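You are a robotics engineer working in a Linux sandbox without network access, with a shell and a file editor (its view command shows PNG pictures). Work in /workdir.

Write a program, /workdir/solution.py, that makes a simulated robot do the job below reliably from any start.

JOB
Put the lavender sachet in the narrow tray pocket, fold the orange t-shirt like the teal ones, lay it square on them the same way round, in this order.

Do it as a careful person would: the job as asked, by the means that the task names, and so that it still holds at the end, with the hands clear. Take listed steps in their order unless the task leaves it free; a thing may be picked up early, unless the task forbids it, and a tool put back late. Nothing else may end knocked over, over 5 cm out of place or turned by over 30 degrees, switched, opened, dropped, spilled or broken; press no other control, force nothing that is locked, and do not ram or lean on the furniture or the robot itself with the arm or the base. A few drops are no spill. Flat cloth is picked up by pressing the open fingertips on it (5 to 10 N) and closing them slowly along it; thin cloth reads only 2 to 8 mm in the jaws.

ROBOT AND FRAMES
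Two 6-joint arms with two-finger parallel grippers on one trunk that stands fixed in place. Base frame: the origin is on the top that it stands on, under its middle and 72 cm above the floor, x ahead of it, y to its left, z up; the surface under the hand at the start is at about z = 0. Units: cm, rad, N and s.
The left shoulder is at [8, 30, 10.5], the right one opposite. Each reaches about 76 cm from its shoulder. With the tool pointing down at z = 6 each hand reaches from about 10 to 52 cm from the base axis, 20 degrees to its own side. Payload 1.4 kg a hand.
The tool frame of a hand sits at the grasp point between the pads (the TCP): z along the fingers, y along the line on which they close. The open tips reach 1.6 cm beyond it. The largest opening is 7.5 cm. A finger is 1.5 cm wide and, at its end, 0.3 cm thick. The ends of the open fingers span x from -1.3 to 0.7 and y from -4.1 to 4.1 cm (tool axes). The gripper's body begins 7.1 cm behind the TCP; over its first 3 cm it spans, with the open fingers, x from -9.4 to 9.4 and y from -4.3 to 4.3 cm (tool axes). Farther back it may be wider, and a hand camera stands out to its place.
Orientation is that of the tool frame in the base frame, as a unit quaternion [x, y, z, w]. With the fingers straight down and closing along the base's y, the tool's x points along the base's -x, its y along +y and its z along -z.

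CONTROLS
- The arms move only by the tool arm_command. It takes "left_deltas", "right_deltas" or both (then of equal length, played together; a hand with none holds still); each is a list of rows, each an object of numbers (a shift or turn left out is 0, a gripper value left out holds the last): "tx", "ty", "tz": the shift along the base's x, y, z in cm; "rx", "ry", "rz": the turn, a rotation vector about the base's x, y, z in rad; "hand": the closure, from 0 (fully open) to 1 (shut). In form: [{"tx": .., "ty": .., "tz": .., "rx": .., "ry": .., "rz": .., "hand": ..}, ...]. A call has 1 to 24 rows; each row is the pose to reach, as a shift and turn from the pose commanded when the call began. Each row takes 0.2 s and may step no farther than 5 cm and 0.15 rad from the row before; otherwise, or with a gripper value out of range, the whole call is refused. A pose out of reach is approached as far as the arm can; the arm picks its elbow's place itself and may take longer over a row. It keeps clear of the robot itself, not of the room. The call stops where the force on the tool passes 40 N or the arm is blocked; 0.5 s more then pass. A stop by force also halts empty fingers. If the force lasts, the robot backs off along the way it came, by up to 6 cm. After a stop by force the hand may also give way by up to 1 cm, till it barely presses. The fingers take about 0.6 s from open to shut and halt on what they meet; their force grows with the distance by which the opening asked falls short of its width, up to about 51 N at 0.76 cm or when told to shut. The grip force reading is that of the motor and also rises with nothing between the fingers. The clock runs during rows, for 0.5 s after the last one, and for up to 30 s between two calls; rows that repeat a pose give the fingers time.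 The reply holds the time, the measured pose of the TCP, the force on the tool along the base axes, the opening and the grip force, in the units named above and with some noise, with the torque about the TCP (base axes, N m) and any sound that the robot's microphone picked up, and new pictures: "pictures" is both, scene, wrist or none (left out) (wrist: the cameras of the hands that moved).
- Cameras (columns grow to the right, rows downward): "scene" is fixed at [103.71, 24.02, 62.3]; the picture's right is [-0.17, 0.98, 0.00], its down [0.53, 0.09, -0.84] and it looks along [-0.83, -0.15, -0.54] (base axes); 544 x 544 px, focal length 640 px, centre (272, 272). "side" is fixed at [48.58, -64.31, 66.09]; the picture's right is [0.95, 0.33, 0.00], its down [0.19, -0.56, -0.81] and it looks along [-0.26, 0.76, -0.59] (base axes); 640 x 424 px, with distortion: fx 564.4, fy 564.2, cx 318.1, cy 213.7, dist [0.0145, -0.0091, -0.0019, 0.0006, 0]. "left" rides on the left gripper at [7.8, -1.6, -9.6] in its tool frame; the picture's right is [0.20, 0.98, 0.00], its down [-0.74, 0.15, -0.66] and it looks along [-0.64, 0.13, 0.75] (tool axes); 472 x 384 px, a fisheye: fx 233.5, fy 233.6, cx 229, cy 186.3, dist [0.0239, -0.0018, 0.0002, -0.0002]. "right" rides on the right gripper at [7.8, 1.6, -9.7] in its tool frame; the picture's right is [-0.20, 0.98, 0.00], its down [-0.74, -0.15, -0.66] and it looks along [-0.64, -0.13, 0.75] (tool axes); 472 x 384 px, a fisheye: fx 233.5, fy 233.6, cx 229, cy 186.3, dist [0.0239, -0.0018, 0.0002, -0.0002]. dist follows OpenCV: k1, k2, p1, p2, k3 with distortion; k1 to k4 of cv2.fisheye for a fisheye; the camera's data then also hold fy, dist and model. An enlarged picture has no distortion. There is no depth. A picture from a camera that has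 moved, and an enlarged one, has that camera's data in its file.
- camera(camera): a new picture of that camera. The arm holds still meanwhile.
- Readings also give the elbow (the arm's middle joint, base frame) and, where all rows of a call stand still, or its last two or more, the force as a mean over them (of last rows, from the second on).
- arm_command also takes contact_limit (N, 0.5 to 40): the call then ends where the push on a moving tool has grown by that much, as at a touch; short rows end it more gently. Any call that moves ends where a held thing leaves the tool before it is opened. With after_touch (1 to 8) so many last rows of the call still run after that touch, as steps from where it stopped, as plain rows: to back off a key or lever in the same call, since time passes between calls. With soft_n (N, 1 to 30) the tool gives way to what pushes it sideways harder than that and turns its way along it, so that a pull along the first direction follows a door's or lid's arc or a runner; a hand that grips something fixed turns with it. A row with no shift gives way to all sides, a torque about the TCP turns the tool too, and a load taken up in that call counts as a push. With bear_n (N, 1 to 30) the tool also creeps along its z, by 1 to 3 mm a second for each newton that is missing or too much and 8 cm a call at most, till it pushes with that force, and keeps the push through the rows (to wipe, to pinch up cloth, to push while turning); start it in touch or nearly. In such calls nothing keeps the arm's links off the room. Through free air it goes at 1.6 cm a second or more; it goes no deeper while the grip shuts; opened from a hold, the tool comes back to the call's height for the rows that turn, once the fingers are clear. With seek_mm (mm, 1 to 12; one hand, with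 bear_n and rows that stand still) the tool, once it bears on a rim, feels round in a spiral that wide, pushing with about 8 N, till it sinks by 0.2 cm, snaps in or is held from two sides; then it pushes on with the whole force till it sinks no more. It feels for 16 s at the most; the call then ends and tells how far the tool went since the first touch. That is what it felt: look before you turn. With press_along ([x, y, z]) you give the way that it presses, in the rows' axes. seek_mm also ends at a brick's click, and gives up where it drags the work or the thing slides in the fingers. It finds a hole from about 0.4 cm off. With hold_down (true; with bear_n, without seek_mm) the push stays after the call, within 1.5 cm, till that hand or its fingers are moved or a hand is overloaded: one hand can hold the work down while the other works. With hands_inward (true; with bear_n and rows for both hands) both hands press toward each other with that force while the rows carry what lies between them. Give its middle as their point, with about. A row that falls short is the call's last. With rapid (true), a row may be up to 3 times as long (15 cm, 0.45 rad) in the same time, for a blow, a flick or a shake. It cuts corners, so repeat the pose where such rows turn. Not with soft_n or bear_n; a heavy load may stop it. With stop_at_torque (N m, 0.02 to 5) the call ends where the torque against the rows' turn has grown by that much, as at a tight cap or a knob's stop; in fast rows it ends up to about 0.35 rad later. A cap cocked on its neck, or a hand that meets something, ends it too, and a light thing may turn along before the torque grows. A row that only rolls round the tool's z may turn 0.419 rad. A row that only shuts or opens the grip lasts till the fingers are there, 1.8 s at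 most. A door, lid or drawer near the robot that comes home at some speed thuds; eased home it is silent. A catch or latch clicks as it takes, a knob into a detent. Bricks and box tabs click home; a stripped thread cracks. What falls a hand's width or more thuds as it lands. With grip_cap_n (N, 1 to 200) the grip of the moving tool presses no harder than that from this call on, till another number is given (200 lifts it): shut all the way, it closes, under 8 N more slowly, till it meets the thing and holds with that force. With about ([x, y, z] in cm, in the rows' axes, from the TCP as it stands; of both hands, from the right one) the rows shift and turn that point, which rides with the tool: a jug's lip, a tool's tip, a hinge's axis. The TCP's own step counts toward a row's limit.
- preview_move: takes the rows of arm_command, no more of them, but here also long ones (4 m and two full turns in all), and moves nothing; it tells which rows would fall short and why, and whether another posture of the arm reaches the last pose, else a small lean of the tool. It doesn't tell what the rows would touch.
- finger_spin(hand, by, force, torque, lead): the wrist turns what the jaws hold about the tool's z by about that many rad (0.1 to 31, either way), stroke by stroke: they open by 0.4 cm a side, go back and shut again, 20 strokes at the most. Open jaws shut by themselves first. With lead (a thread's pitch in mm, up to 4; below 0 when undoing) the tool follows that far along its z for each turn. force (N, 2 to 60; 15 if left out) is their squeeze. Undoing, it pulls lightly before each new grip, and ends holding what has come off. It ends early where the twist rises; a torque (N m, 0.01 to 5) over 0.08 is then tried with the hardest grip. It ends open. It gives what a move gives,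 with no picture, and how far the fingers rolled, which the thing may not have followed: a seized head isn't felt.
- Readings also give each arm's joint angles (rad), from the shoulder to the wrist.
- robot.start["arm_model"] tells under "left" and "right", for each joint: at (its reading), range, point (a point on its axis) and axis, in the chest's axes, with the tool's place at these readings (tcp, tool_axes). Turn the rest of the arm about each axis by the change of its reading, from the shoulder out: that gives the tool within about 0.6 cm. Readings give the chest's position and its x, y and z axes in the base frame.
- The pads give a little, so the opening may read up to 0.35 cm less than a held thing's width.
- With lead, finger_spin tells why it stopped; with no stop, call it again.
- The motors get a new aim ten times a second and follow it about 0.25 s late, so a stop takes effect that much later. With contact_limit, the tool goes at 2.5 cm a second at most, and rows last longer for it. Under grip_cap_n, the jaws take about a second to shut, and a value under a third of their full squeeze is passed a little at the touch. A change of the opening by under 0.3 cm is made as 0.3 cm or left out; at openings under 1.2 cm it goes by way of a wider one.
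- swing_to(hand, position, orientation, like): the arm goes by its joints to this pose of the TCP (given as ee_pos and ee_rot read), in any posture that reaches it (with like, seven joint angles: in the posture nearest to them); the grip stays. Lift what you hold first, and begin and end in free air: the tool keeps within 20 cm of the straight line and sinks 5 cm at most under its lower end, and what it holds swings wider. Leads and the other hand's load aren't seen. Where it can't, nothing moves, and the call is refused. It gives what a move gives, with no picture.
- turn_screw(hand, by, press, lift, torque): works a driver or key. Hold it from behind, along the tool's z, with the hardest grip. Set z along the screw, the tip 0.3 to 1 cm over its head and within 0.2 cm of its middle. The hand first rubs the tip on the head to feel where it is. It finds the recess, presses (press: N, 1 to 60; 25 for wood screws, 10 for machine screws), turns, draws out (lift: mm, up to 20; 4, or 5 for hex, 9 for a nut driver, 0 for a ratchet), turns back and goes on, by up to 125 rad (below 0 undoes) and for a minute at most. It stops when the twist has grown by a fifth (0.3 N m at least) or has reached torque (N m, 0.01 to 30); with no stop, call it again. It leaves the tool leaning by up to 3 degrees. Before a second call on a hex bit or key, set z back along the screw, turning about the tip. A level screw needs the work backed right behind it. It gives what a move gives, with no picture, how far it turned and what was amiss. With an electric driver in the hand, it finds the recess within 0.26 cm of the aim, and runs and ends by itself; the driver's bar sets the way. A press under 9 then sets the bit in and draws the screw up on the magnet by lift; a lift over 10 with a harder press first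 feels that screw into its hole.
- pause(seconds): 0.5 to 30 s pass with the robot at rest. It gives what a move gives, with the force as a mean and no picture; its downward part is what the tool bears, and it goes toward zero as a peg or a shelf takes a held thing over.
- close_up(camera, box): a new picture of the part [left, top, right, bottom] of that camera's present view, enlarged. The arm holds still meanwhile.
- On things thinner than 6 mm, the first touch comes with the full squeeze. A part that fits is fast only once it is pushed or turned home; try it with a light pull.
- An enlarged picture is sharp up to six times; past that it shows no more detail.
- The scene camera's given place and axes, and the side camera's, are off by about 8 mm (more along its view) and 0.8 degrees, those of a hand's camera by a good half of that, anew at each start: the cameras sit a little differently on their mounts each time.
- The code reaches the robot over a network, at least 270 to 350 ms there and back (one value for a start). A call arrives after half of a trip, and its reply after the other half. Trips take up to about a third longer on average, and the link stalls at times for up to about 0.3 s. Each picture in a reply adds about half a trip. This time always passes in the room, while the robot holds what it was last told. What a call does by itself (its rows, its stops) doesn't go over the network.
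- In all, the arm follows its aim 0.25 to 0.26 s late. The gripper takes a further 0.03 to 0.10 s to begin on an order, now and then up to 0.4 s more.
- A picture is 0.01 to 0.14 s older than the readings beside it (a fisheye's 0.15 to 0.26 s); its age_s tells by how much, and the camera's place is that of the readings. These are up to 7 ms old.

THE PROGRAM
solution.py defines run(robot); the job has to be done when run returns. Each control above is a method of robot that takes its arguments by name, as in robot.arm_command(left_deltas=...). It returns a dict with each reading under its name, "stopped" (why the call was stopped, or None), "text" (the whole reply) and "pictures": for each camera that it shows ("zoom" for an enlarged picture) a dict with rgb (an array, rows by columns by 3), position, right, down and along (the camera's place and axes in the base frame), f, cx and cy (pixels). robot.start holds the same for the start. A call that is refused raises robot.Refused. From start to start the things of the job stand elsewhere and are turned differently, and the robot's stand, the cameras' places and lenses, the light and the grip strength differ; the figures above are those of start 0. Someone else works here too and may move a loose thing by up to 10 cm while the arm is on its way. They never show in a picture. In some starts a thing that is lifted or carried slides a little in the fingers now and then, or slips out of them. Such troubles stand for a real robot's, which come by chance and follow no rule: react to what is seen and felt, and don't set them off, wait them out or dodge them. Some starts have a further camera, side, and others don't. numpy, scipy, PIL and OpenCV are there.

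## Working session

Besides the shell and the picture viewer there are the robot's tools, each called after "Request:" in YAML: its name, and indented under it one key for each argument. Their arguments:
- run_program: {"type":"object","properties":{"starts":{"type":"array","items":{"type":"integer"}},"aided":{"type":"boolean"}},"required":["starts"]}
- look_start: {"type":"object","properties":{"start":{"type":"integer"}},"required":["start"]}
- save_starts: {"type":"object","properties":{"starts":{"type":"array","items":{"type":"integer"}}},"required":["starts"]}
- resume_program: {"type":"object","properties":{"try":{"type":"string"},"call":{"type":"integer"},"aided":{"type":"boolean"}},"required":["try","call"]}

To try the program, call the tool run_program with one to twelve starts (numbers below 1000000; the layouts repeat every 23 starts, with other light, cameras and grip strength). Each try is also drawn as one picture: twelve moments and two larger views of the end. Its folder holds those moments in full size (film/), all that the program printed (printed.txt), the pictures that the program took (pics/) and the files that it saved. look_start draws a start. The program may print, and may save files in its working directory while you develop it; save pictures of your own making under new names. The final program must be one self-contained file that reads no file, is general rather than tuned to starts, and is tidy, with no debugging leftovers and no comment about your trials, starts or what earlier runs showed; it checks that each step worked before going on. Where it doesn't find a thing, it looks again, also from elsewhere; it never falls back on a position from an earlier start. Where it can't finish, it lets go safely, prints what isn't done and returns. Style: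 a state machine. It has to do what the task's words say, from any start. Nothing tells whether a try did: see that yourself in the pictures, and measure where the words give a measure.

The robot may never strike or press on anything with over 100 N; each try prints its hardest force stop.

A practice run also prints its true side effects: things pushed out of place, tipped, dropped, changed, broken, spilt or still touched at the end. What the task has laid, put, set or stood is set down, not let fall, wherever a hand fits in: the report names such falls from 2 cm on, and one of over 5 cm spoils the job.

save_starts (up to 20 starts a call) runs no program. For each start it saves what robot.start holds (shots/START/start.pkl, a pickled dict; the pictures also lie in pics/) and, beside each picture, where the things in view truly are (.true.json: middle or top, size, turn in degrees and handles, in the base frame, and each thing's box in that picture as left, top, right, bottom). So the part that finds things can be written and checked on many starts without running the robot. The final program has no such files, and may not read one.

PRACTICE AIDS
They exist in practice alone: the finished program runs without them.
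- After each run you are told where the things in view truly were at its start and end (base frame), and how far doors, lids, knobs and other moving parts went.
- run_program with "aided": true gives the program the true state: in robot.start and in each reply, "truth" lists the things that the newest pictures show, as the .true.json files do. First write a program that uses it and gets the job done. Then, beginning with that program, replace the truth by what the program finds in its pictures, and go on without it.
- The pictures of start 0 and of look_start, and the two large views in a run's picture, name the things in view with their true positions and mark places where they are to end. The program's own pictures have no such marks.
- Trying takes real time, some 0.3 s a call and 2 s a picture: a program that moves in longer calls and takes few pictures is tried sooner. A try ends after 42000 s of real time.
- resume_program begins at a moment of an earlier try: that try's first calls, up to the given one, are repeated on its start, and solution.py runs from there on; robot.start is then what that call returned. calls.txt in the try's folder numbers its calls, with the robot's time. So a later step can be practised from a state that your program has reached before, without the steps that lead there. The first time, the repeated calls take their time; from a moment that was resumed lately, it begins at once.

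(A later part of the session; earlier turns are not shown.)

```bash
cd /workdir; cat src/a_kin.py | sed -n 1,280p
```

```text
"""Puts the sachet in the tray's pocket, then spreads, folds and stacks the t-shirt.

Lengths are in cm, angles in rad, and the position of a hand is that of its fingertips.
"""
import math
from collections import Counter, namedtuple

import cv2
import numpy as np
from scipy import ndimage
from scipy.spatial.transform import Rotation


class Trouble(Exception):
    """A step did not go as planned."""


class Slipped(Trouble):
    """What a hand held has left its fingers."""


class Interrupted(Trouble):
    """The controller ended a move early, with nothing in the way."""


# ---------------------------------------------------------------- geometry

HANDS = ('left', 'right')
SIDE = {'left': 1.0, 'right': -1.0}
OTHER = {'left': 'right', 'right': 'left'}
DOWN = np.diag([-1.0, 1.0, -1.0])
UP = np.array([0.0, 0.0, 1.0])


def wrap(a):
    return (a + math.pi) % (2 * math.pi) - math.pi


def norm(v):
    return np.linalg.norm(v, axis=-1)


def unit(v):
    return np.asarray(v, float) / (norm(v) + 1e-9)


def angle(v):
    return math.atan2(v[1], v[0])


def heading(a):
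    return np.array([math.cos(a), math.sin(a)])


def left_of(v):
    return np.array([-v[1], v[0]])


def at(xy, z):
    return np.array([xy[0], xy[1], z], float)


def turn(vector):
    return Rotation.from_rotvec(vector).as_matrix()


def turn_between(start, end):
    return Rotation.from_matrix(end @ start.T).as_rotvec()


def lean(R, toward, by):
    """R with the fingers swung toward a level direction."""
    return turn([by * toward[1], -by * toward[0], 0.0]) @ R


def tool(yaw):
    """Fingers straight down, the camera looking along `yaw` and the jaws closing across it."""
    return turn([0, 0, yaw]) @ DOWN


class Frame:
    """Level axes: s runs along `along`, t to its left."""

    def __init__(self, origin, along):
        self.origin, self.along = np.asarray(origin, float), unit(along)
        self.across = left_of(self.along)

    def point(self, s, t=0.0):
        return self.origin + s * self.along + t * self.across

    def s(self, xy):
        return (xy - self.origin) @ self.along

    def t(self, xy):
        return (xy - self.origin) @ self.across

    def covers(self, xy, size, margin=0.0):
        return (abs(self.s(xy)) < size[0] / 2 + margin) & (abs(self.t(xy)) < size[1] / 2 + margin)


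# ---------------------------------------------------------------- reach and clearance

BASE = {'left': np.array([6.0, 30.0]), 'right': np.array([6.0, -30.0])}
UPPER, FORE, BEND, WRIST, TOOL_Z, TOOL_X, TIP = 26.4, 25.22, 0.2402, 7.4, 18.23, 4.41, 1.6
Q_LOW = np.array([-2.4, -1.45, 0.3, -1.49, -1.45, -2.0])
Q_HIGH = np.array([2.4, 2.0, 2.8, 1.49, 1.45, 2.0])

# Spheres that cover the left arm: link, place in the link's axes, radius. The last two are its camera.
SPHERES = np.array([
    (0, 0, 0, -8.5, 4.6), (0, 2.5, 0, 0.6, 4.7), (0, 7.9, 0, -4.1, 1.9),
    (1, 0, 0, 3.1, 5.1), (1, 0.6, 0, 8.7, 3.7), (1, 0, 0, 15, 3.6), (1, 0, 0, 20, 3.4), (1, 0, 0, 26.4, 4.3),
    (2, -4, 0, 5, 3.3), (2, -3, 0, 10, 3.3), (2, -2, 0, 15, 2.8), (2, -1, 0, 20, 2.6),
    (2, 0, 3, 25.2, 3), (2, 0, -3, 25.2, 3),
    (3, -4, 0, 2.5, 2.8), (3, -4.7, 0, 7.4, 2.8), (3, -8.5, 0, 7.6, 3), (4, 0, 0, 0.5, 3), (4, 0, 0, 4.2, 2.8),
    (5, 0, 2.6, -1.4, 0.7), (5, 0, -2.6, -1.4, 0.7), (5, -2.4, 3, -4.6, 1.4), (5, -2.4, -3, -4.6, 1.4),
    (5, -7.6, 2.9, -9.8, 2.1), (5, -7.6, -2.9, -9.8, 2.1), (5, -1.2, 3.3, -9.4, 2), (5, -1.2, -3.3, -9.4, 2),
    (5, 3.7, -1.1, -14.3, 1.3), (5, 7.7, -1.7, -12, 1.8)])
LINK, RADIUS = SPHERES[:, 0].astype(int), SPHERES[:, 4]
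WHOLE_ARM, SHOULDER, GRIPPER, GRIPPER_BODY = slice(None), slice(0, 6), slice(-10, None), slice(-6, None)


def small_turns():
    """Rotations of growing size, finely spaced at first."""
    fine, coarse = (np.mgrid[-n:n + 1, -n:n + 1, -n:n + 1].reshape(3, -1).T * step for n, step in ((7, 0.035), (14, 0.11)))
    vectors = np.vstack([fine, coarse[norm(coarse) > 0.25]])
    return turn(vectors[np.argsort(norm(vectors), kind='stable')[:12000]])


NUDGES = small_turns()


def azimuth(hand, p):
    return angle(np.asarray(p[:2]) - BASE[hand])


def droop(hand, p):
    """How far an arm that reaches to p bends down under its weight, which its readings don't show."""
    return 3.3e-4 * norm(p[:2] - BASE[hand]) ** 2


def off_base(hand, p):
    """The position nearest p that is far enough from the arm's base, and from the trunk, for a hand at that height."""
    for centre, least in ((BASE[hand], min(10.5 + 0.35 * p[2], 14.0)), (np.zeros(2), 11.0)):
        p = at(centre + unit(p[:2] - centre) * max(norm(p[:2] - centre), least), p[2])
    return p


def clear_of_base(y, by):
    """The least x at which a place at this y lies that far from the right arm's base."""
    return BASE['right'][0] + math.sqrt(max(by ** 2 - (y - BASE['right'][1]) ** 2, 0))


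def farthest_x(hand, y, z):
    """How far ahead a hand gets at this y and z."""
    radius = 2.0 + math.sqrt(74.0 ** 2 - (z - 10.5) ** 2)
    return BASE[hand][0] + math.sqrt(radius ** 2 - (y - BASE[hand][1]) ** 2)


def joints(hand, p, R):
    """Joint angles for fingertip poses of any leading shape; zero where the wrist is over the base."""
    wrist = p - TOOL_Z * R[..., 2] - TOOL_X * R[..., 0]
    offset, z = wrist[..., :2] - BASE[hand], R[..., 2]
    yaw, radius = np.arctan2(offset[..., 1], offset[..., 0]), norm(offset)
    c, s = np.cos(yaw), np.sin(yaw)
    side = np.arcsin(np.clip(c * z[..., 1] - s * z[..., 0], -1, 1))
    pitch = (np.arctan2(c * z[..., 0] + s * z[..., 1], z[..., 2]) + 1) % (2 * math.pi) - 1
    r, h = radius - WRIST * np.sin(pitch) - 2.0, wrist[..., 2] - WRIST * np.cos(pitch) - 10.5
    elbow = np.arccos(np.clip((r * r + h * h - UPPER ** 2 - FORE ** 2) / (2 * UPPER * FORE), -1, 1))
    shoulder = np.arctan2(r, h) - np.arctan2(FORE * np.sin(elbow), UPPER + FORE * np.cos(elbow))
    unrolled = np.stack([np.cos(pitch) * c, np.cos(pitch) * s, -np.sin(pitch)], -1)
    roll = np.arctan2(-(unrolled * R[..., 1]).sum(-1), (unrolled * R[..., 0]).sum(-1))
    return np.stack([yaw, shoulder, elbow, pitch - shoulder - elbow - BEND, side, roll], -1) * (radius > 3.0)[..., None]


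def spheres(hand, p, R):
    """Centres of the spheres that cover an arm."""
    q = joints(hand, p, R)
    c, s, o = np.cos(q[..., 0]), np.sin(q[..., 0]), np.zeros_like(q[..., 0])
    out, left, up = np.stack([c, s, o], -1), np.stack([-s, c, o], -1), np.stack([o, o, o + 1], -1)

    def pitched(a):
        cos, sin = np.cos(a)[..., None], np.sin(a)[..., None]
        return np.stack([cos * out - sin * up, left, sin * out + cos * up], -1)

    axes = [pitched(a) for a in (o, q[..., 1], q[..., 1:3].sum(-1), q[..., 1:4].sum(-1) + BEND)]
    axes += [np.stack([axes[3][..., 0], np.cross(R[..., 2], axes[3][..., 0]), R[..., 2]], -1), R + 0 * axes[0]]
    origins = [at(BASE[hand], 10.5) + 0 * out]
    for step in (2 * out, UPPER * axes[1][..., 2], FORE * axes[2][..., 2], WRIST * axes[3][..., 2]):
        origins.append(origins[-1] + step)
    origins.append(p + 0 * out)
    local = SPHERES[:, 1:4].copy()
    local[-2:, 1] *= SIDE[hand]
    return np.stack(origins, -2)[..., LINK, :] + (np.stack(axes, -3)[..., LINK, :, :] @ local[..., None])[..., 0]


def gap(a, b, part_a=WHOLE_ARM, part_b=WHOLE_ARM):
    """Least distance between two sets of spheres."""
    a, b = a[..., part_a, :], b[..., part_b, :]
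    squared = (a * a).sum(-1)[..., :, None] + (b * b).sum(-1)[..., None, :] - 2 * a @ np.swapaxes(b, -1, -2)
    return (np.sqrt(np.maximum(squared, 0)) - RADIUS[part_a, None] - RADIUS[part_b]).min((-1, -2))


def attitudes(inward, tilt=0.0, dip=0.0, loose=False, turned=(-1, 1), firm=1.0):
    """Orientations that close about along `inward`, each with a cost.

    The hand leans across its jaws by about `tilt`, and along them by `dip`, which lowers the outer finger; if `loose`, by about that.
    `turned` lists the sides (+1: left of `inward`) to which its camera may look.
    """
    swerves = [0, -0.12, 0.12, -0.25, 0.25, -0.45, 0.45, -0.7, 0.7, -1.0, 1.0]
    dips = dip + np.arange(-1.0, 0.7, 0.2) if loose else [dip]
    swerve, side, t, d = (v.ravel() for v in np.meshgrid(swerves, turned, np.arange(-0.8, 0.81, 0.1), dips))
    yaw = angle(inward) + swerve + side * math.pi / 2
    R = Rotation.from_euler('ZXY', np.c_[yaw, -side * d, -t]).as_matrix() @ DOWN
    cost = firm * abs(swerve) + 0.8 * abs(t - tilt) + 1.5 * np.maximum(-t, 0) * (not loose) + 1.5 * abs(d - dip)
    return R, cost


class Space:
    """Tells which hand poses are within reach and clear of the robot, the table, what stands on it and a wall beside it."""

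    def __init__(self):
        self.blocks, self.wall = [], np.inf

    def height(self, xy):
        z = np.zeros(xy.shape[:-1])
        for frame, size in self.blocks:
            z = np.maximum(z, size[2] * frame.covers(xy, size, 1.5))
        return z

    def allows(self, hand, p, R, margin=0.0, other=None):
        q = joints(hand, p, R)
        ok = ((q > Q_LOW + margin) & (q < Q_HIGH - margin)).all(-1)
        if ok.any():
            c = spheres(hand, np.broadcast_to(p, R.shape[:-1])[ok], R[ok])
            body, pole = c[:, GRIPPER_BODY], np.where(c[..., 2] - RADIUS < 10, 6.0, 3.5)
            clear = gap(c, c, GRIPPER, SHOULDER) > 1.3 + 15 * margin
            clear &= ((norm(c[..., :2]) - RADIUS > pole) & (c[..., 1] + RADIUS < self.wall)).all(-1)
            clear &= (body[..., 2] - RADIUS[GRIPPER_BODY] > self.height(body[..., :2]) + 0.3).all(-1)
            if other is not None:
                clear &= gap(c, other[ok] if other.ndim == 3 else other) > 1.2 + 15 * margin
            ok[ok] = clear
        return ok

    def fit(self, hand, p, R, margin=0.0, other=None):
        """An allowed orientation near R: leant outward if that helps, else turned any way."""
        leant = turn(np.arange(0, 2.2, 0.025)[:, None] * at(-left_of(heading(azimuth(hand, p))), 0)) @ R
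        q = joints(hand, p, leant)
        R = leant[((q > Q_LOW + margin) & (q < Q_HIGH - margin))[:, 1:4].all(-1).argmax()]
        for nudges in np.split(NUDGES, [1, 100, 500, 1500, 3500, 7000]):
            ok = self.allows(hand, p, nudges @ R, margin, other)
            if ok.any():
                return nudges[ok.argmax()] @ R
        raise Trouble(f'the {hand} hand cannot reach {np.round(p, 1)}')

    def choose(self, wishes, other=None):
        """The cheapest orientations that suit one or both hands. wishes: hand -> (positions, orientations, costs)."""
        options = {}
        for hand, (positions, R, cost) in wishes.items():
            cost = cost + 0.05 * abs(joints(hand, positions[0], R)[:, 5])
            for p in positions:
                ok = self.allows(hand, p, R, 0.03, other)
                R, cost = R[ok], cost[ok]
                if not len(R):
                    raise Trouble(f'the {hand} hand cannot work at {np.round(p, 1)}')
            order = np.argsort(cost)
            order = np.r_[order[:50], order[50::1 + len(order) // 60]]
            options[hand] = R[order], cost[order], spheres(hand, positions[0], R[order])
        if len(options) == 1:
            return {hand: R[0] for hand, (R, _, _) in options.items()}
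        (R_left, cost_left, left), (R_right, cost_right, right) = options['left'], options['right']
        room = gap(left[:, None], right[None])
        total = np.where(room > 1.8, cost_left[:, None] + cost_right + 0.15 * np.maximum(3.5 - room, 0), np.inf)
        i, j = np.unravel_index(total.argmin(), total.shape)
        if np.isinf(total[i, j]):
            raise Trouble("the hands are in each other's way")
        return {'left': R_left[i], 'right': R_right[j]}
```

View /tmp/a.png

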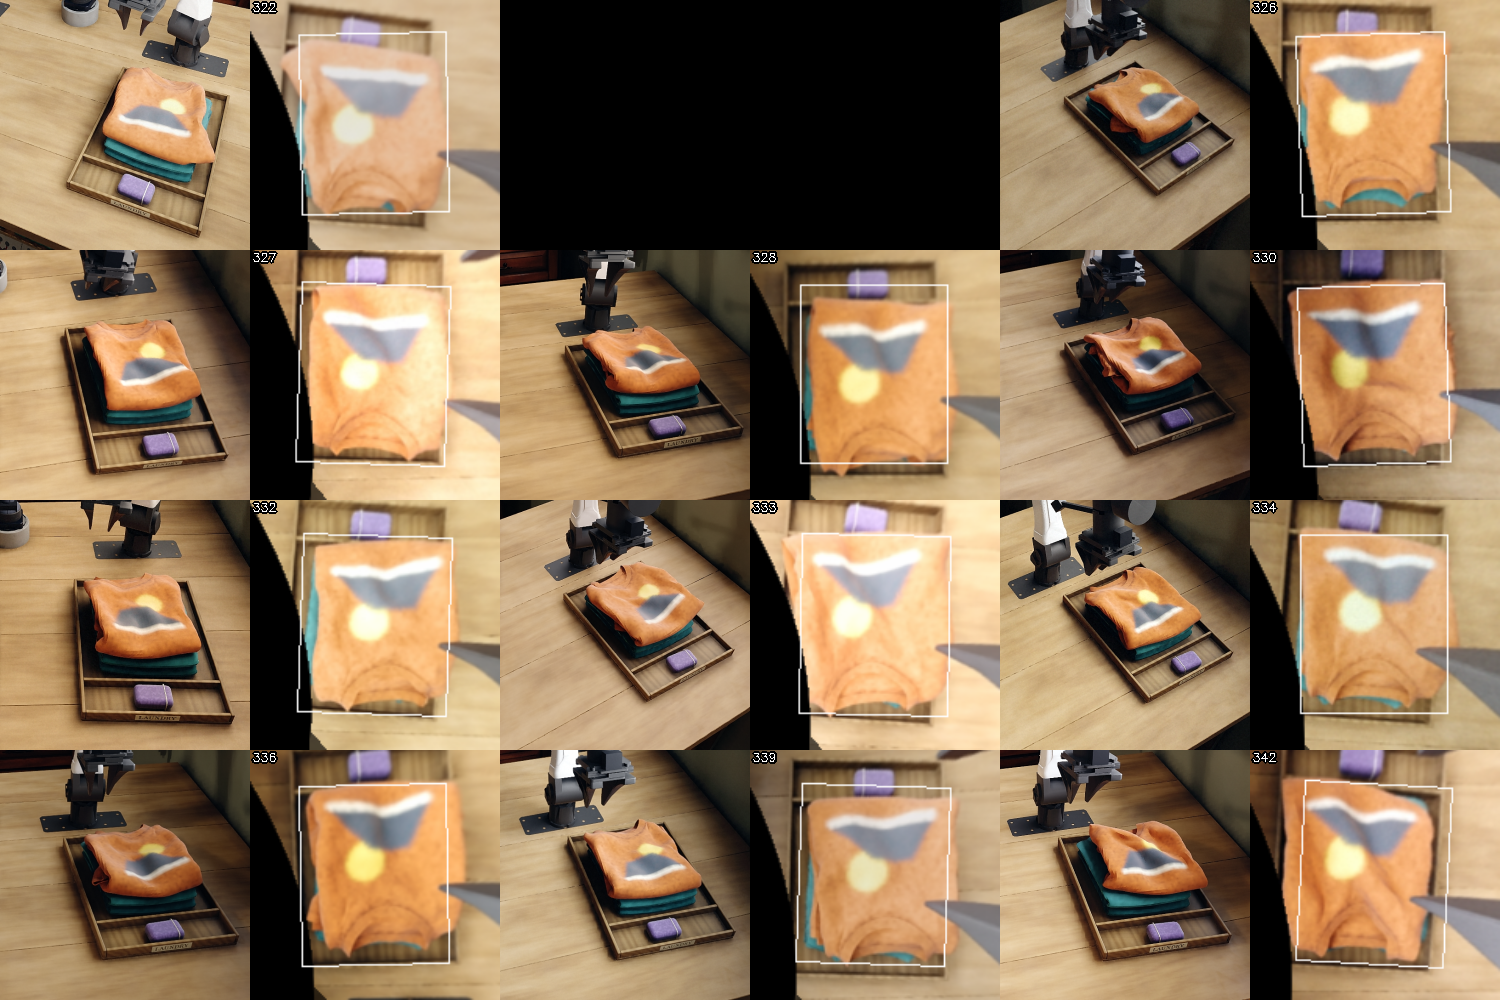

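```bash
cd /workdir; cat fin.py; cat dev/trace.py; ls runs/031_start322 runs/031_start322/film | head -70
```

```text
"""fin.py run starts: end zoom + top view from the left wrist"""
exec(open('/workdir/dev/vt2.py').read())
run=sys.argv[1]; ims=[]; C=int(os.environ.get('C',310))
for n in map(int,sys.argv[2:]):
    d=f'runs/{run}_start{n}'; L=open(d+'/log.txt').read().splitlines(); E=json.loads([l for l in L if l.startswith('END')][-1][4:]); S=shots(d)
    z=[x for x in S if x[1]=='end']; c=np.zeros((C,2*C,3),np.uint8)
    if z:
        im=cv2.imread(z[-1][4]); s=C/max(im.shape[:2]); im=cv2.resize(im,None,fx=s,fy=s,interpolation=cv2.INTER_AREA)[:C,:C]; c[:im.shape[0],:im.shape[1]]=im
        t=max((t for t in E if 'teal' in t['name']),key=lambda t:t['centre'][2]); P=Frame(t['centre'][:2],heading(math.radians(t['yaw']-90)))
        f=[x for x in S if x[2]=='left' and not x[3]][-1][4]
        c[:,C:]=draw(handview(n,f,6.0),P.origin,16,size=C,text=str(n),polys=[(rect(P,(22.9,18.9)),(255,255,255))])
    ims.append(c)
grid(ims,int(os.environ.get('K',3)))


# ================= dev trace (not part of the final program)
import json, os, time, traceback
_log = None
def log(*a):
    global _log
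    if _log is None: _log = open('log.txt', 'w')
    print(*a, file=_log, flush=True)
def start_no(): return int(os.getcwd().split('start')[-1].split('_')[0])
r1 = lambda v: np.round(np.asarray(v, float), 1).tolist()
class Stop(BaseException): pass
LIMIT = 260
DEV = {'truth': [], 'calls': 0}
def true(name, top=False):
    c = [t for t in DEV['truth'] if name in t['name']]
    return max(c, key=lambda t: t.get('centre', [0, 0, 0])[2]) if c else None

_send = Arms.send
def send(self, rows, options):
    t = time.time(); n = max(map(len, rows.values()))
    g = gap(*(spheres(h, *(tuple(np.array([r[k] for r in rows[h]]) for k in (0, 1)) if h in rows else self.aim[h])) for h in HANDS)).min()
    try: _send(self, rows, options)
    except Trouble as e:
        log('  FAULT', e, '|', self.reading['text'][:300].replace('\n', ' ')); raise
    finally:
        r = self.reading
        if r.get('truth'): DEV['truth'] = r['truth']
        log(f"[{r['time_s']:.1f} real {time.time() - t:.0f}] n{n} gap{g:.1f}", *(f"{h[0]} cmd{r1(rows[h][-1][0])} at{r1(self.pose(h)[0])} Fz{r[h + '_force'][2]} w{self.width(h)}" for h in rows), '/'.join(r.get('pictures') or ()) if options.get('pictures') else '')
    if r['time_s'] > LIMIT: raise Stop
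Arms.send = send

class Counted:
    def __init__(self, robot): self._r = robot; self.start = robot.start; self.Refused = robot.Refused
    def _call(self, name, k):
        DEV['calls'] += 1; r = getattr(self._r, name)(**k)
        if r.get('truth'): DEV['truth'] = r['truth']
        if r.get('pictures'):
            log('  PIC', DEV['calls'], DEV.get('tag') or DEV.get('state'), k.get('camera', '-'), *r['pictures'])
            if name == 'close_up' and k['camera'] not in HANDS and true('orange'): log('TRUTH', DEV.get('tag') or DEV.get('state'), DEV['job'].arms.reading['time_s'], DEV['calls'], json.dumps(true('orange')))
        return r
    def arm_command(self, **k): return self._call('arm_command', k)
    def close_up(self, **k): return self._call('close_up', k)
    def pause(self, **k): return self._call('pause', k)
    def camera(self, **k): return self._call('camera', k)

def film(job, tag, points, camera='side'):
    pics = job.arms.robot.start['pictures']; camera = camera if camera in pics else 'scene'
    p = dict(pics[camera]); p['position'] = np.array(p['position']); u = project(p, np.array(points, float)); size = np.array(p['rgb'].shape[1::-1])
    DEV['tag'] = tag; job.arms.robot.close_up(camera=camera, box=[int(v) for v in (*np.clip(u.min(0), 0, size - 61), *np.clip(u.max(0), 60, size - 1))]); DEV['tag'] = None

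_close = Handling.look_closely
def look_closely(self, hand, grip, z=0.2, farther=0.0):
    seen = grip.point; o = _close(self, hand, grip, z, farther); s = true('orange'); R = self.arms.aim[hand][1]; err = ''
    if grip.corner and s:
        oc = np.array(s['own_corners'])[:, :2]; i = norm(oc - grip.point).argmin(); err = f'corner{i} scene_err {r1(seen - oc[i])} wrist_err {r1(grip.point - oc[i])}'
    log('  GRIP', hand, r1(grip.point), 'moved', r1(grip.point - seen), err, 'yaw', round(math.degrees(angle(-R[:, 0]))), 'z', np.round(R[:, 2], 2).tolist()); return o
Handling.look_closely = look_closely

_pile = Job.set_pile
def set_pile(self, pile):
    _pile(self, pile); t = true('teal'); po = true('pocket')
    if t and po:
        f = Frame(t['centre'][:2], heading(math.radians(t['yaw'] - 90))); c = pile.point(-PILE[0] / 2)
        log('  PILE err s', r1(f.s(c)), 't', r1(f.t(c)), 'yaw', r1(math.degrees(wrap(angle(pile.along) - angle(f.along)))), 'pocket', r1(f.s(self.pocket.origin) - f.s(np.array(po['top'][:2]))))
Job.set_pile = set_pile

_measure = Job.measure
def measure(self, outline):
    c = _measure(self, outline); s = true('orange')
    log('  MEASURE hem', r1(self.shirt.origin), 'dir', r1(math.degrees(angle(self.shirt.along))), 'flat', c, 'area', round(area(outline.cloth)),
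        'neck s,t', s and r1([self.shirt.s(np.array(s['neck'][:2])), self.shirt.t(np.array(s['neck'][:2]))]))
    return c
Job.measure = measure

_half = Job.half_width
def half_width(self, outline, hand, stations):
    v = _half(self, outline, hand, stations); log('  half_width', hand, stations, v and r1(v)); return v
Job.half_width = half_width

_extents = Job.extents
def extents(frame, points):
    v = _extents(frame, points); log('  extents', r1(v)); return v
Job.extents = staticmethod(extents)

_collar = Job.collar_points
def collar_points(self, outline, frame):
    v = _collar(self, outline, frame); log('  collar', [r1([frame.s(p), frame.t(p)]) for p in v.values()]); return v
Job.collar_points = collar_points

_pocket = Job.find_pocket
def find_pocket(self):
    _pocket(self); po = true('pocket')
    if po:
        f = Frame(po['top'][:2], heading(math.radians(po['yaw'] - 90))); log('  POCKET err s', r1(f.s(self.pocket.origin)), 'yaw', r1(math.degrees(wrap(angle(self.pocket.along) - angle(f.along)))))
Job.find_pocket = find_pocket

_hem = Job.hem_middle
def hem_middle(self, outline):
    p = _hem(self, outline); log('  HEM', r1([self.shirt.s(p), self.shirt.t(p)])); return p
Job.hem_middle = hem_middle

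_table = Job.find_table
def find_table(self):
    _table(self); log('  EDGE', r1(self.table_edge))
Job.find_table = find_table

_sh = Job.shoulders
def shoulders(self, outline, collar):
    v = _sh(self, outline, collar); log('  SHOULDERS', [r1([self.shirt.s(p), self.shirt.t(p)]) for p in v.values()]); return v
Job.shoulders = shoulders

_cal = Eyes.calibrate
def calibrate(self, seen, found, z, weight=1.0):
    s = true('orange'); err = ''
    if s and z < 1:
        oc = np.array(s['own_corners'] + [s['neck']])[:, :2]; i = norm(oc - found).argmin(); err = f'corner{i} wrist_err {r1(found - oc[i])}'
    log('  CAL', r1(seen), 'moved', r1(found - seen), 'w', weight, err); _cal(self, seen, found, z, weight)
Eyes.calibrate = calibrate

def att(R):
    return f"yaw{round(math.degrees(angle(-R[:, 0])))} z{np.round(R[:, 2], 2).tolist()} y{np.round(R[:, 1], 2).tolist()}"

_pinch = Handling.pinch
def pinch(self, grips, **k):
    try: return _pinch(self, grips, **k)
    finally:
        if k: log('  BLIND', *(f"{h[0]} st{r1([self.shirt.s(g.point), self.shirt.t(g.point)])} off{r1(norm(np.atleast_1d(g.offset)))} rock{g.rock:.2f} {att(self.arms.aim[h][1])}" for h, g in grips.items()))
Handling.pinch = pinch

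def traced(name):
    f = getattr(Job, name)
    def g(self):
        DEV['state'] = name; log('STATE', name, 'frame', self.shirt and r1([*self.shirt.origin, math.degrees(angle(self.shirt.along))]))
        try: return f(self)
        except Trouble as e: log('TROUBLE', name, e); DEV['touched'] = True; raise
        except Exception: log('CRASH', traceback.format_exc()); raise
    g.__name__ = name; setattr(Job, name, g)

def verdict():
    s, t, sa, po = true('orange'), true('teal'), true('sachet'), true('pocket')
    if not (s and t): return
    f = Frame(t['centre'][:2], heading(math.radians(t['yaw'] - 90))); q = np.array(s['corners'] + s['own_corners'] + [s['neck']])
    log('END', json.dumps(DEV['truth'])); t0 = DEV['teal0']
    log('TEAL moved', r1(np.array(t['centre']) - t0['centre']), t['yaw'] - t0['yaw'])
    log('VERDICT s', r1(f.s(q[:4, :2])), 't', r1(f.t(q[:4, :2])), 'top', s['top_z'], 'neck', r1([f.s(q[8, :2]), f.t(q[8, :2]), q[8, 2]]), 'own', [r1([f.s(p[:2]), f.t(p[:2]), p[2]]) for p in q[4:8]])

def variants(job, n): pass

def run(robot):
    DEV['truth'] = robot.start.get('truth', []); DEV['teal0'] = true('teal')
    try:
        job = DEV['job'] = Job(Counted(robot)); variants(job, start_no()); log('CAMERA', job.eyes.fixed)
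        for name in ('survey', 'stow_sachet', 'check_sachet', 'take_first_sleeve', 'spread_by_sleeves', 'spread_by_hem', 'check_flat', 'sight_shirt', 'fold_sides', 'fold_in_half', 'check_fold', 'stack', 'check_stack', 'unfold'):
            if name in vars(Job) and getattr(Job, name).__qualname__.startswith('Job') or name in DEV.get('retrace', ()): traced(name)
        job.run()
    except Stop: log('STOP'); print('time limit')
    except Exception as e: log('CRASH', traceback.format_exc()); print('crash', str(e)[:80])
    verdict()
runs/031_start322:
calls.txt
film
film.png
log.txt
pics
printed.txt
solution.py

runs/031_start322/film:
00_0s.png
01_12s.png
02_35s.png
03_51s.png
04_74s.png
05_101s.png
06_114s.png
07_134s.png
08_176s.png
09_199s.png
10_236s.png
11_258s.png
```

```bash
cd /workdir; grep -n "STATE fold_in_half" runs/031_start325/log.txt; awk '/STATE fold_in_half/{f=1} f' runs/031_start325/log.txt | grep -v "^TRUTH\|PIC\|^END" | cut -c1-420 | head -40; echo; awk '/STATE check_fold/{f=1} f' runs/031_start342/log.txt | grep -v "^TRUTH\|PIC\|^END" | cut -c1-260 | head -50
```

```text
163:STATE fold_in_half frame [15.4, -3.4, 0.4]
STATE fold_in_half frame [15.4, -3.4, 0.4]
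  HEM [0.2, -1.7]
  collar [[42.5, 5.6], [42.6, -4.5]]
  SHOULDERS [[40.6, 7.6], [40.6, -6.9]]
[202.0 real 12] n12 gap8.2 l cmd[54.9, 4.4, 4.8] at[55.1, 4.5, 5.8] Fz1.5 w4.71 r cmd[55.6, -9.2, 4.8] at[55.7, -9.3, 5.2] Fz1.6 w4.72 right/left
  GRIP left [55.1, 4.9] moved [-0.6, -0.0]  yaw -55 z [0.31, -0.57, -0.76]
  GRIP right [57.1, -9.6] moved [0.6, 0.0]  yaw 62 z [0.23, 0.6, -0.76]
[206.0 real 74] n13 gap8.2 l cmd[54.2, 4.3, -0.9] at[54.6, 3.5, 0.9] Fz1.6 w0.22 r cmd[56.2, -9.1, -0.9] at[56.9, -9.0, 1.0] Fz2.3 w0.0 
[208.3 real 73] n7 gap10.2 r cmd[56.2, -9.1, 4.8] at[55.8, -8.9, 4.1] Fz-2.9 w4.63 right
  GRIP right [57.8, -9.5] moved [0.7, 0.0]  yaw 58 z [0.18, 0.63, -0.76]
[212.2 real 123] n13 gap10.1 r cmd[56.9, -9.1, -0.9] at[57.6, -8.9, 1.0] Fz2.7 w0.0 
[214.5 real 61] n7 gap10.7 r cmd[56.9, -9.1, 4.8] at[56.7, -8.8, 5.6] Fz-1.5 w4.58 right
  GRIP right [58.8, -9.4] moved [1.0, 0.1]  yaw 54 z [0.12, 0.65, -0.75]
[218.2 real 76] n13 gap10.7 r cmd[57.9, -9.0, -0.9] at[59.0, -8.8, 1.2] Fz6.1 w0.0 
  BLIND l st[40.0, 7.6] off0.0 rock0.24 yaw-44 z[0.15, -0.67, -0.73] y[0.81, 0.51, -0.3] r st[42.9, -6.9] off0.0 rock0.24 yaw51 z[0.09, 0.69, -0.72] y[-0.87, 0.41, 0.28]
TROUBLE fold_in_half the fingers close on nothing
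  FAULT a hand fell short | time_s: 219.7 left_ee_pos: [54.33, 4.7, 1.92] left_ee_rot: [0.41, 0.826, -0.295, 0.25] left_force: [-7.1, 0.6, 1.6] left_mean force: [-8.05, 1.39, 1.44] left_ft_torque: [0.01, -0.08, 0.02] left_grip_width: 1.01 left_gripper_force: 0.1 left_joint angles: [0.325, 0.869, 0.0, 1.126, 0.648, 0.925, -0.42
[219.7 real 31] n3 gap11.4 l cmd[54.2, 4.3, -0.9] at[54.6, 3.6, 0.8] Fz1.6 w1.01 r cmd[57.9, -9.0, -0.9] at[58.6, -8.5, 1.5] Fz2.8 w0.99 
[221.1 real 35] n2 gap11.0 l cmd[54.6, 3.6, 7.8] at[53.9, 4.0, 6.1] Fz-3.0 w0.2 r cmd[58.6, -8.5, 8.5] at[57.5, -9.0, 5.0] Fz1.1 w0.0 
[223.9 real 69] n9 gap14.2 l cmd[26.0, 22.5, 19.0] at[26.0, 22.8, 17.4] Fz3.6 w0.2 r cmd[26.0, -29.5, 19.0] at[25.7, -29.7, 16.7] Fz3.5 w0.0 
STATE check_fold frame [15.6, -5.1, 3.5]
  extents [-2.4, 20.2, -4.2, 24.7]
  extents [-3.0, 17.0, -1.5, 26.4]
STATE stack frame [17.5, 5.6, -10.3]
  PILE err s 0.4 t 0.3 yaw 1.4 pocket 0.4
[227.2 real 55] n6 gap43.5 l cmd[37.2, 30.8, 9.0] at[36.4, 31.2, 7.5] Fz-1.5 w7.49 left
TROUBLE stack the teal pile doesn't show from close by
[229.2 real 6] n4 gap49.9 r cmd[26.0, -29.5, 2.0] at[25.7, -29.8, 0.3] Fz8.5 w0.0 
[230.8 real 6] n3 gap49.9 r cmd[26.0, -29.5, 2.0] at[25.6, -30.8, 0.5] Fz9.5 w2.76 
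[232.1 real 4] n2 gap49.9 r cmd[26.0, -29.5, 9.0] at[25.3, -30.3, 6.2] Fz-3.1 w2.78 
[233.8 real 5] n4 gap41.8 l cmd[26.0, 22.5, 19.0] at[25.9, 23.3, 17.3] Fz0.6 w7.49 r cmd[26.0, -29.5, 19.0] at[25.3, -30.0, 16.1] Fz-4.8 w2.78 
STATE check_fold frame [17.5, 5.6, -10.3]
  extents [-2.9, 17.1, -12.5, 22.9]
  extents [-2.6, 17.1, -12.2, 22.9]
STATE stack frame [18.4, 9.4, -12.0]
  PILE err s 0.4 t 0.3 yaw 0.9 pocket 0.4
[237.1 real 9] n6 gap43.5 l cmd[37.2, 30.8, 9.0] at[36.3, 31.2, 7.5] Fz-1.5 w7.49 left
TROUBLE stack the teal pile doesn't show from close by
[239.1 real 6] n4 gap41.8 l cmd[26.0, 22.5, 19.0] at[26.1, 23.3, 17.5] Fz1.1 w7.49 r cmd[26.0, -29.5, 19.0] at[25.3, -30.0, 16.2] Fz-3.3 w2.78 
STATE check_fold frame [18.4, 9.4, -12.0]

STATE check_fold frame [22.0, 2.2, 1.8]
[213.4 real 12] n13 gap6.3 l cmd[26.0, 29.0, 19.0] at[25.9, 28.8, 18.9] Fz-4.7 w3.38 r cmd[26.0, -23.0, 19.0] at[25.9, -22.9, 18.9] Fz-3.7 w3.38 
  extents [-5.4, 17.6, -11.5, 10.2]
  extents [-5.6, 17.4, -11.2, 10.4]
STATE stack frame [22.0, 2.2, 0.0]
  PILE err s 0.4 t 0.1 yaw 1.4 pocket 0.3
[216.7 real 7] n6 gap44.5 l cmd[35.8, 40.1, 9.0] at[35.6, 39.6, 9.4] Fz-2.7 w7.49 left
  PILE err s -0.2 t 0.8 yaw 1.4 pocket -0.2
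  CAL [40.8, 40.0] moved [-0.5, 0.7] w 1.0 
  extents [-5.6, 17.4, -11.2, 10.4]
  extents [1.4, 4.2, -11.0, 10.2]
[220.2 real 11] n10 gap6.4 l cmd[24.8, 10.0, 5.5] at[24.9, 10.0, 5.8] Fz2.2 w7.49 r cmd[24.8, -5.6, 5.5] at[25.1, -5.7, 5.8] Fz1.8 w7.49 right/left
  GRIP left [24.8, 12.3] moved [0.0, -0.1]  yaw 0 z [0.0, -0.2, -0.98]
  GRIP right [24.8, -8.8] moved [-0.0, 0.0]  yaw 0 z [-0.0, 0.2, -0.98]
[224.7 real 141] n16 gap4.9 l cmd[24.8, 7.0, -0.2] at[24.8, 6.6, 0.7] Fz7.0 w0.65 r cmd[24.8, -2.8, -0.2] at[25.0, -2.2, 0.6] Fz5.4 w0.47 
TROUBLE stack the fingers missed some layers of the folded shirt
[226.9 real 85] n3 gap4.9 l cmd[24.8, 7.0, -0.2] at[24.8, 6.2, 1.2] Fz2.6 w3.46 r cmd[24.8, -2.8, -0.2] at[25.2, -1.4, 1.1] Fz4.8 w3.24 
[228.2 real 35] n2 gap4.9 l cmd[24.8, 7.0, 6.8] at[24.5, 7.0, 6.2] Fz-2.9 w3.46 r cmd[24.8, -2.8, 6.8] at[24.6, -2.7, 6.4] Fz-2.9 w3.28 
[230.2 real 27] n6 gap11.6 l cmd[26.0, 29.0, 19.0] at[26.0, 28.5, 18.5] Fz-3.7 w3.46 r cmd[26.0, -23.0, 19.0] at[26.0, -22.8, 18.5] Fz-3.7 w3.28 
STATE check_fold frame [22.0, 2.2, 0.0]
  extents [-5.2, 17.6, -10.6, 10.2]
  extents [-5.1, 17.6, -11.1, 9.5]
STATE stack frame [22.0, 2.2, 2.9]
  PILE err s 0.2 t 0.2 yaw 1.4 pocket 0.2
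[233.4 real 6] n6 gap44.6 l cmd[35.7, 40.2, 9.0] at[35.7, 39.6, 9.0] Fz-2.2 w7.49 left
  PILE err s -0.2 t 0.8 yaw 1.4 pocket -0.2
  CAL [40.7, 40.0] moved [-0.4, 0.6] w 1.0 
  extents [-5.1, 17.6, -11.1, 9.5]
  extents [2.7, 5.6, -10.8, 8.5]
[236.9 real 11] n10 gap5.0 l cmd[25.8, 9.1, 5.4] at[25.9, 9.3, 6.0] Fz2.2 w6.08 r cmd[26.5, -5.0, 5.5] at[26.8, -5.0, 6.2] Fz2.7 w7.45 right/left
  GRIP left [25.7, 10.3] moved [0.0, -0.5]  yaw 3 z [0.01, -0.2, -0.98]
  GRIP right [26.7, -8.3] moved [-0.0, 0.1]  yaw 3 z [-0.01, 0.2, -0.98]
[242.0 real 164] n16 gap3.6 l cmd[25.9, 6.4, -0.2] at[26.0, 5.9, 0.7] Fz5.4 w0.76 r cmd[26.4, -2.0, -0.2] at[26.7, -1.6, 0.7] Fz4.6 w0.65 
[243.8 real 100] n5 gap4.0 l cmd[30.0, 6.9, 9.1] at[29.8, 7.0, 9.0] Fz-3.0 w0.76 r cmd[30.4, -2.1, 9.2] at[30.1, -2.3, 9.0] Fz-3.0 w0.65 
[247.9 real 180] n16 gap4.7 l cmd[36.7, 45.3, 19.9] at[36.3, 45.1, 19.9] Fz-1.3 w0.76 r cmd[35.4, 36.3, 21.2] at[35.4, 35.7, 20.4] Fz-3.9 w0.65 
[252.8 real 423] n20 gap5.1 l cmd[27.8, 46.5, 7.0] at[28.2, 46.8, 7.4] Fz1.5 w0.76 r cmd[26.5, 37.5, 8.4] at[27.1, 37.4, 7.6] Fz-1.5 w0.61 
[255.7 real 149] n10 gap6.4 l cmd[28.6, 52.5, 15.0] at[28.8, 52.4, 14.5] Fz-1.0 w3.02 r cmd[25.4, 29.5, 16.4] at[25.2, 29.7, 14.9] Fz-3.9 w3.02 
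STATE check_stack frame [22.0, 2.2, 2.9]
[258.9 real 9] n12 gap13.8 l cmd[26.0, 29.0, 19.0] at[26.3, 28.8, 19.1] Fz4.1 w3.02 r cmd[26.0, -23.0, 19.0] at[26.4, -22.8, 19.1] Fz1.2 w3.02 
  extents [-11.8, 10.6, -7.9, 11.5]
[263.4 real 10] n13 gap42.2 l cmd[28.9, 42.0, 20.0] at[28.8, 41.8, 20.0] Fz3.2 w7.49 left
RESULT end s [-10.6, 7.2, 10.2, -9.8, -9.6] t [-5.9, -7.7, 11.2, 8.7, 0.8] top 9.9 teal [0.1, 0.0] -1
[266.6 real 8] n11 gap41.8 l cmd[26.0, 29.0, 19.0] at[25.9, 29.1, 19.1] Fz5.0 w7.49 r cmd[26.0, -23.0, 19.0] at[26.3, -22.8, 19.0] Fz0.7 w3.02 
TEAL moved [0.1, 0.0, 0.0] -1.0
VERDICT s [-10.6, 7.2, 10.2, -9.8] t [-5.9, -7.7, 11.2, 8.7] top 9.9 neck [-9.6, 0.8, 4.9] own [[-7.1, -1.0, 4.9], [-5.6, 3.2, 6.0], [2.6, 2.2, 7.2], [2.8, -1.6, 6.0]]
```

```bash
cd /workdir; grep -n "219\.\|218\." runs/031_start325/calls.txt | cut -c1-700; grep -l "FAULT" runs/03*/log.txt; grep -h "FAULT" runs/02[5-9]*/log.txt runs/03*/log.txt | cut -c1-110
```

```text
83:83 218.2 s arm_command
84:84 219.7 s arm_command
runs/030_start299/log.txt
runs/031_start325/log.txt
  FAULT stopped in row 10 (left hand): the held thing left the tool; the commanded pose is now the measured on
  FAULT the controller broke the call off; the robot may have moved | time_s: 139.1 left_ee_pos: [20.32, 16.02
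  FAULT stopped in row 10 (left hand): the force on the tool passed its limit at 45 N (the readings are from a
  FAULT stopped in row 4 (right hand): the arm was blocked (arm near the robot's body); the commanded pose is 
  FAULT stopped in row 6 (right hand): the arm was blocked (arm near the robot's body); the commanded pose is 
  FAULT the controller broke the call off; the robot may have moved | time_s: 254.6 left_ee_pos: [37.08, 23.79
  FAULT the controller broke the call off; the robot may have moved | time_s: 241.2 left_ee_pos: [34.9, 24.61,
  FAULT stopped in row 2 (left hand): the force on the tool passed its limit at 40 N (the readings are from af
  FAULT a hand fell short | time_s: 219.7 left_ee_pos: [54.33, 4.7, 1.92] left_ee_rot: [0.41, 0.826, -0.295, 0
```

```bash
cd /workdir; cat shg.py; for r in 030 031; do for d in runs/${r}_start*; do echo -n "$d "; awk '/STATE fold_in_half/{f=1} f' $d/log.txt | grep "n13 " | head -1 | sed 's/.*gap[0-9.]* //' | cut -c1-150; done; done
```

```text
"""shg.py run starts: shoulder grips seen from the wrists"""
exec(open('/workdir/dev/vt2.py').read())
run=sys.argv[1]; ims=[]
for n in map(int,sys.argv[2:]):
    d=f'/workdir/runs/{run}_start{n}'; L=open(d+'/log.txt').read().splitlines(); i=[k for k,l in enumerate(L) if l.startswith('STATE fold_in_half')][0]
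    G=[l for l in L[i:] if l.startswith('  GRIP')][:2]; W=[l for l in L[i:] if l.startswith('[')]; w=[l for l in W if re.search(r'w0\.\d+',l)][0]; ws=re.findall(r' w(\S+)',w)
    S=[x for x in shots(d) if x[1]=='fold_in_half' and x[2] in HANDS and not x[3]][:2]
    for k,h in enumerate(HANDS):
        f=[x for x in S if x[2]==h][0][4]; g=[l for l in G if h in l][0]; p,m=[np.array(eval(q)) for q in re.findall(r'\[.*?\]',g)[:2]]; yaw=math.radians(int(re.search(r'yaw (\S+)',g)[1]))
        c=pic(f); tp,R=tip(c,h); inward=unit(R[:2,1]*-np.sign(R[0,1])); v=handview(n,f,0.2); v=View(dict(c,position=v.camera-droop(h,tp)*UP),0.2,tp); mk=v.shirt(tablemask(n))
        ims.append(draw(v,p,9,mk,pts=[(p-m,(0,255,0)),(p,(0,0,255)),(p+3.3*inward,(255,255,255)),(p-1.3*inward,(0,0,0))],size=200,text=f'{n}{h[0]} w{ws[k]}'))
grid(ims,8)
runs/030_start299 runs/030_start300 l cmd[53.7, 9.1, -0.9] at[54.2, 8.5, 0.4] Fz1.8 w0.3 r cmd[54.6, -3.1, -0.9] at[55.1, -2.3, 1.2] Fz2.3 w0.25 
runs/030_start301 l cmd[58.7, -7.2, -0.9] at[59.5, -8.0, 1.4] Fz4.7 w0.23 r cmd[54.9, -19.0, -0.9] at[55.4, -18.3, 0.4] Fz1.5 w0.23 
runs/030_start306 l cmd[56.1, -4.2, 4.8] at[56.2, -4.5, 6.0] Fz3.2 w4.58 r cmd[56.4, -17.5, 4.8] at[56.7, -17.8, 5.4] Fz1.7 w4.63 right/left
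runs/030_start308 l cmd[57.3, -8.5, 4.8] at[57.4, -9.0, 6.0] Fz1.8 w4.6 r cmd[55.7, -20.4, 4.8] at[56.1, -20.7, 5.7] Fz1.6 w4.46 right/left
runs/030_start312 l cmd[51.2, 10.5, -0.9] at[51.3, 9.8, 0.6] Fz0.5 w0.32 r cmd[52.3, -1.3, -0.9] at[52.7, -0.3, 1.1] Fz1.9 w0.24 
runs/030_start314 l cmd[51.9, 7.7, -0.9] at[52.3, 6.9, 1.1] Fz1.5 w0.32 r cmd[51.5, -3.8, -0.9] at[52.0, -3.0, 0.8] Fz1.0 w0.29 
runs/030_start315 l cmd[54.9, -5.0, -0.9] at[55.7, -6.1, 1.4] Fz3.8 w0.3 r cmd[54.7, -16.5, -0.9] at[55.4, -16.0, 0.5] Fz2.8 w0.22 
runs/030_start317 l cmd[53.0, -3.7, -0.9] at[53.2, -4.5, 0.7] Fz0.7 w0.32 r cmd[52.5, -15.6, -0.9] at[52.7, -15.0, 0.6] Fz3.1 w0.25 
runs/030_start318 l cmd[53.9, 10.7, -0.9] at[54.4, 10.0, 0.6] Fz0.8 w0.29 r cmd[54.5, -3.3, -0.9] at[55.5, -2.3, 1.8] Fz3.8 w0.18 
runs/030_start320 l cmd[57.9, -7.5, 4.8] at[57.9, -7.5, 5.4] Fz2.6 w4.59 r cmd[57.1, -21.3, 4.8] at[57.2, -21.7, 5.5] Fz2.5 w4.62 right/left
runs/030_start321 l cmd[58.3, -6.1, 4.8] at[58.1, -6.0, 5.6] Fz2.8 w4.62 r cmd[56.6, -19.1, 4.8] at[57.1, -19.5, 5.9] Fz1.7 w4.67 right/left
runs/031_start322 l cmd[53.0, 2.1, -0.9] at[53.3, 1.4, 0.2] Fz-0.2 w0.28 r cmd[53.9, -9.5, -0.9] at[54.1, -8.8, 0.8] Fz0.6 w0.25 
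runs/031_start325 l cmd[54.2, 4.3, -0.9] at[54.6, 3.5, 0.9] Fz1.6 w0.22 r cmd[56.2, -9.1, -0.9] at[56.9, -9.0, 1.0] Fz2.3 w0.0 
runs/031_start326 l cmd[54.5, 1.3, -0.9] at[54.7, 0.7, 0.6] Fz0.9 w0.31 r cmd[54.6, -10.7, -0.9] at[55.1, -10.1, 0.8] Fz1.0 w0.27 
runs/031_start327 l cmd[54.9, -1.5, -0.9] at[55.4, -2.5, 0.8] Fz3.3 w0.36 r cmd[55.3, -14.7, -0.9] at[55.7, -14.1, 0.9] Fz1.3 w0.25 
runs/031_start328 l cmd[54.0, 1.5, -0.9] at[54.3, 0.9, 0.6] Fz0.7 w0.34 r cmd[55.0, -10.5, -0.9] at[55.5, -9.9, 1.2] Fz1.9 w0.24 
runs/031_start330 l cmd[55.3, 2.2, -0.9] at[55.8, 1.4, 1.0] Fz0.4 w0.27 r cmd[55.2, -11.5, -0.9] at[55.6, -10.9, 0.9] Fz1.8 w0.31 
runs/031_start332 l cmd[55.4, -2.5, -0.9] at[56.1, -3.5, 1.0] Fz3.8 w0.27 r cmd[55.5, -15.1, -0.9] at[56.2, -14.4, 1.3] Fz2.4 w0.31 
runs/031_start333 l cmd[54.7, 2.7, -0.9] at[54.9, 2.1, 0.7] Fz0.2 w0.28 r cmd[54.9, -10.7, -0.9] at[55.5, -10.0, 1.0] Fz1.5 w0.21 
runs/031_start334 l cmd[55.0, 10.0, -0.9] at[55.4, 9.4, 0.5] Fz0.4 w0.27 r cmd[54.6, -2.8, -0.9] at[55.1, -2.1, 1.0] Fz1.6 w0.27 
runs/031_start336 l cmd[55.9, 7.7, -0.9] at[56.5, 7.0, 1.1] Fz1.8 w0.26 r cmd[54.8, -4.7, -0.9] at[55.6, -3.8, 0.9] Fz4.4 w0.22 
runs/031_start339 l cmd[54.3, 9.0, -0.9] at[54.7, 8.4, 0.3] Fz1.3 w0.23 r cmd[55.5, -2.8, -0.9] at[56.4, -2.2, 1.0] Fz4.0 w0.2 
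runs/031_start342 l cmd[54.6, 10.1, -0.9] at[55.1, 9.6, 0.7] Fz1.0 w0.25 r cmd[53.5, -3.7, -0.9] at[53.9, -3.0, 0.5] Fz1.6 w0.25 
```

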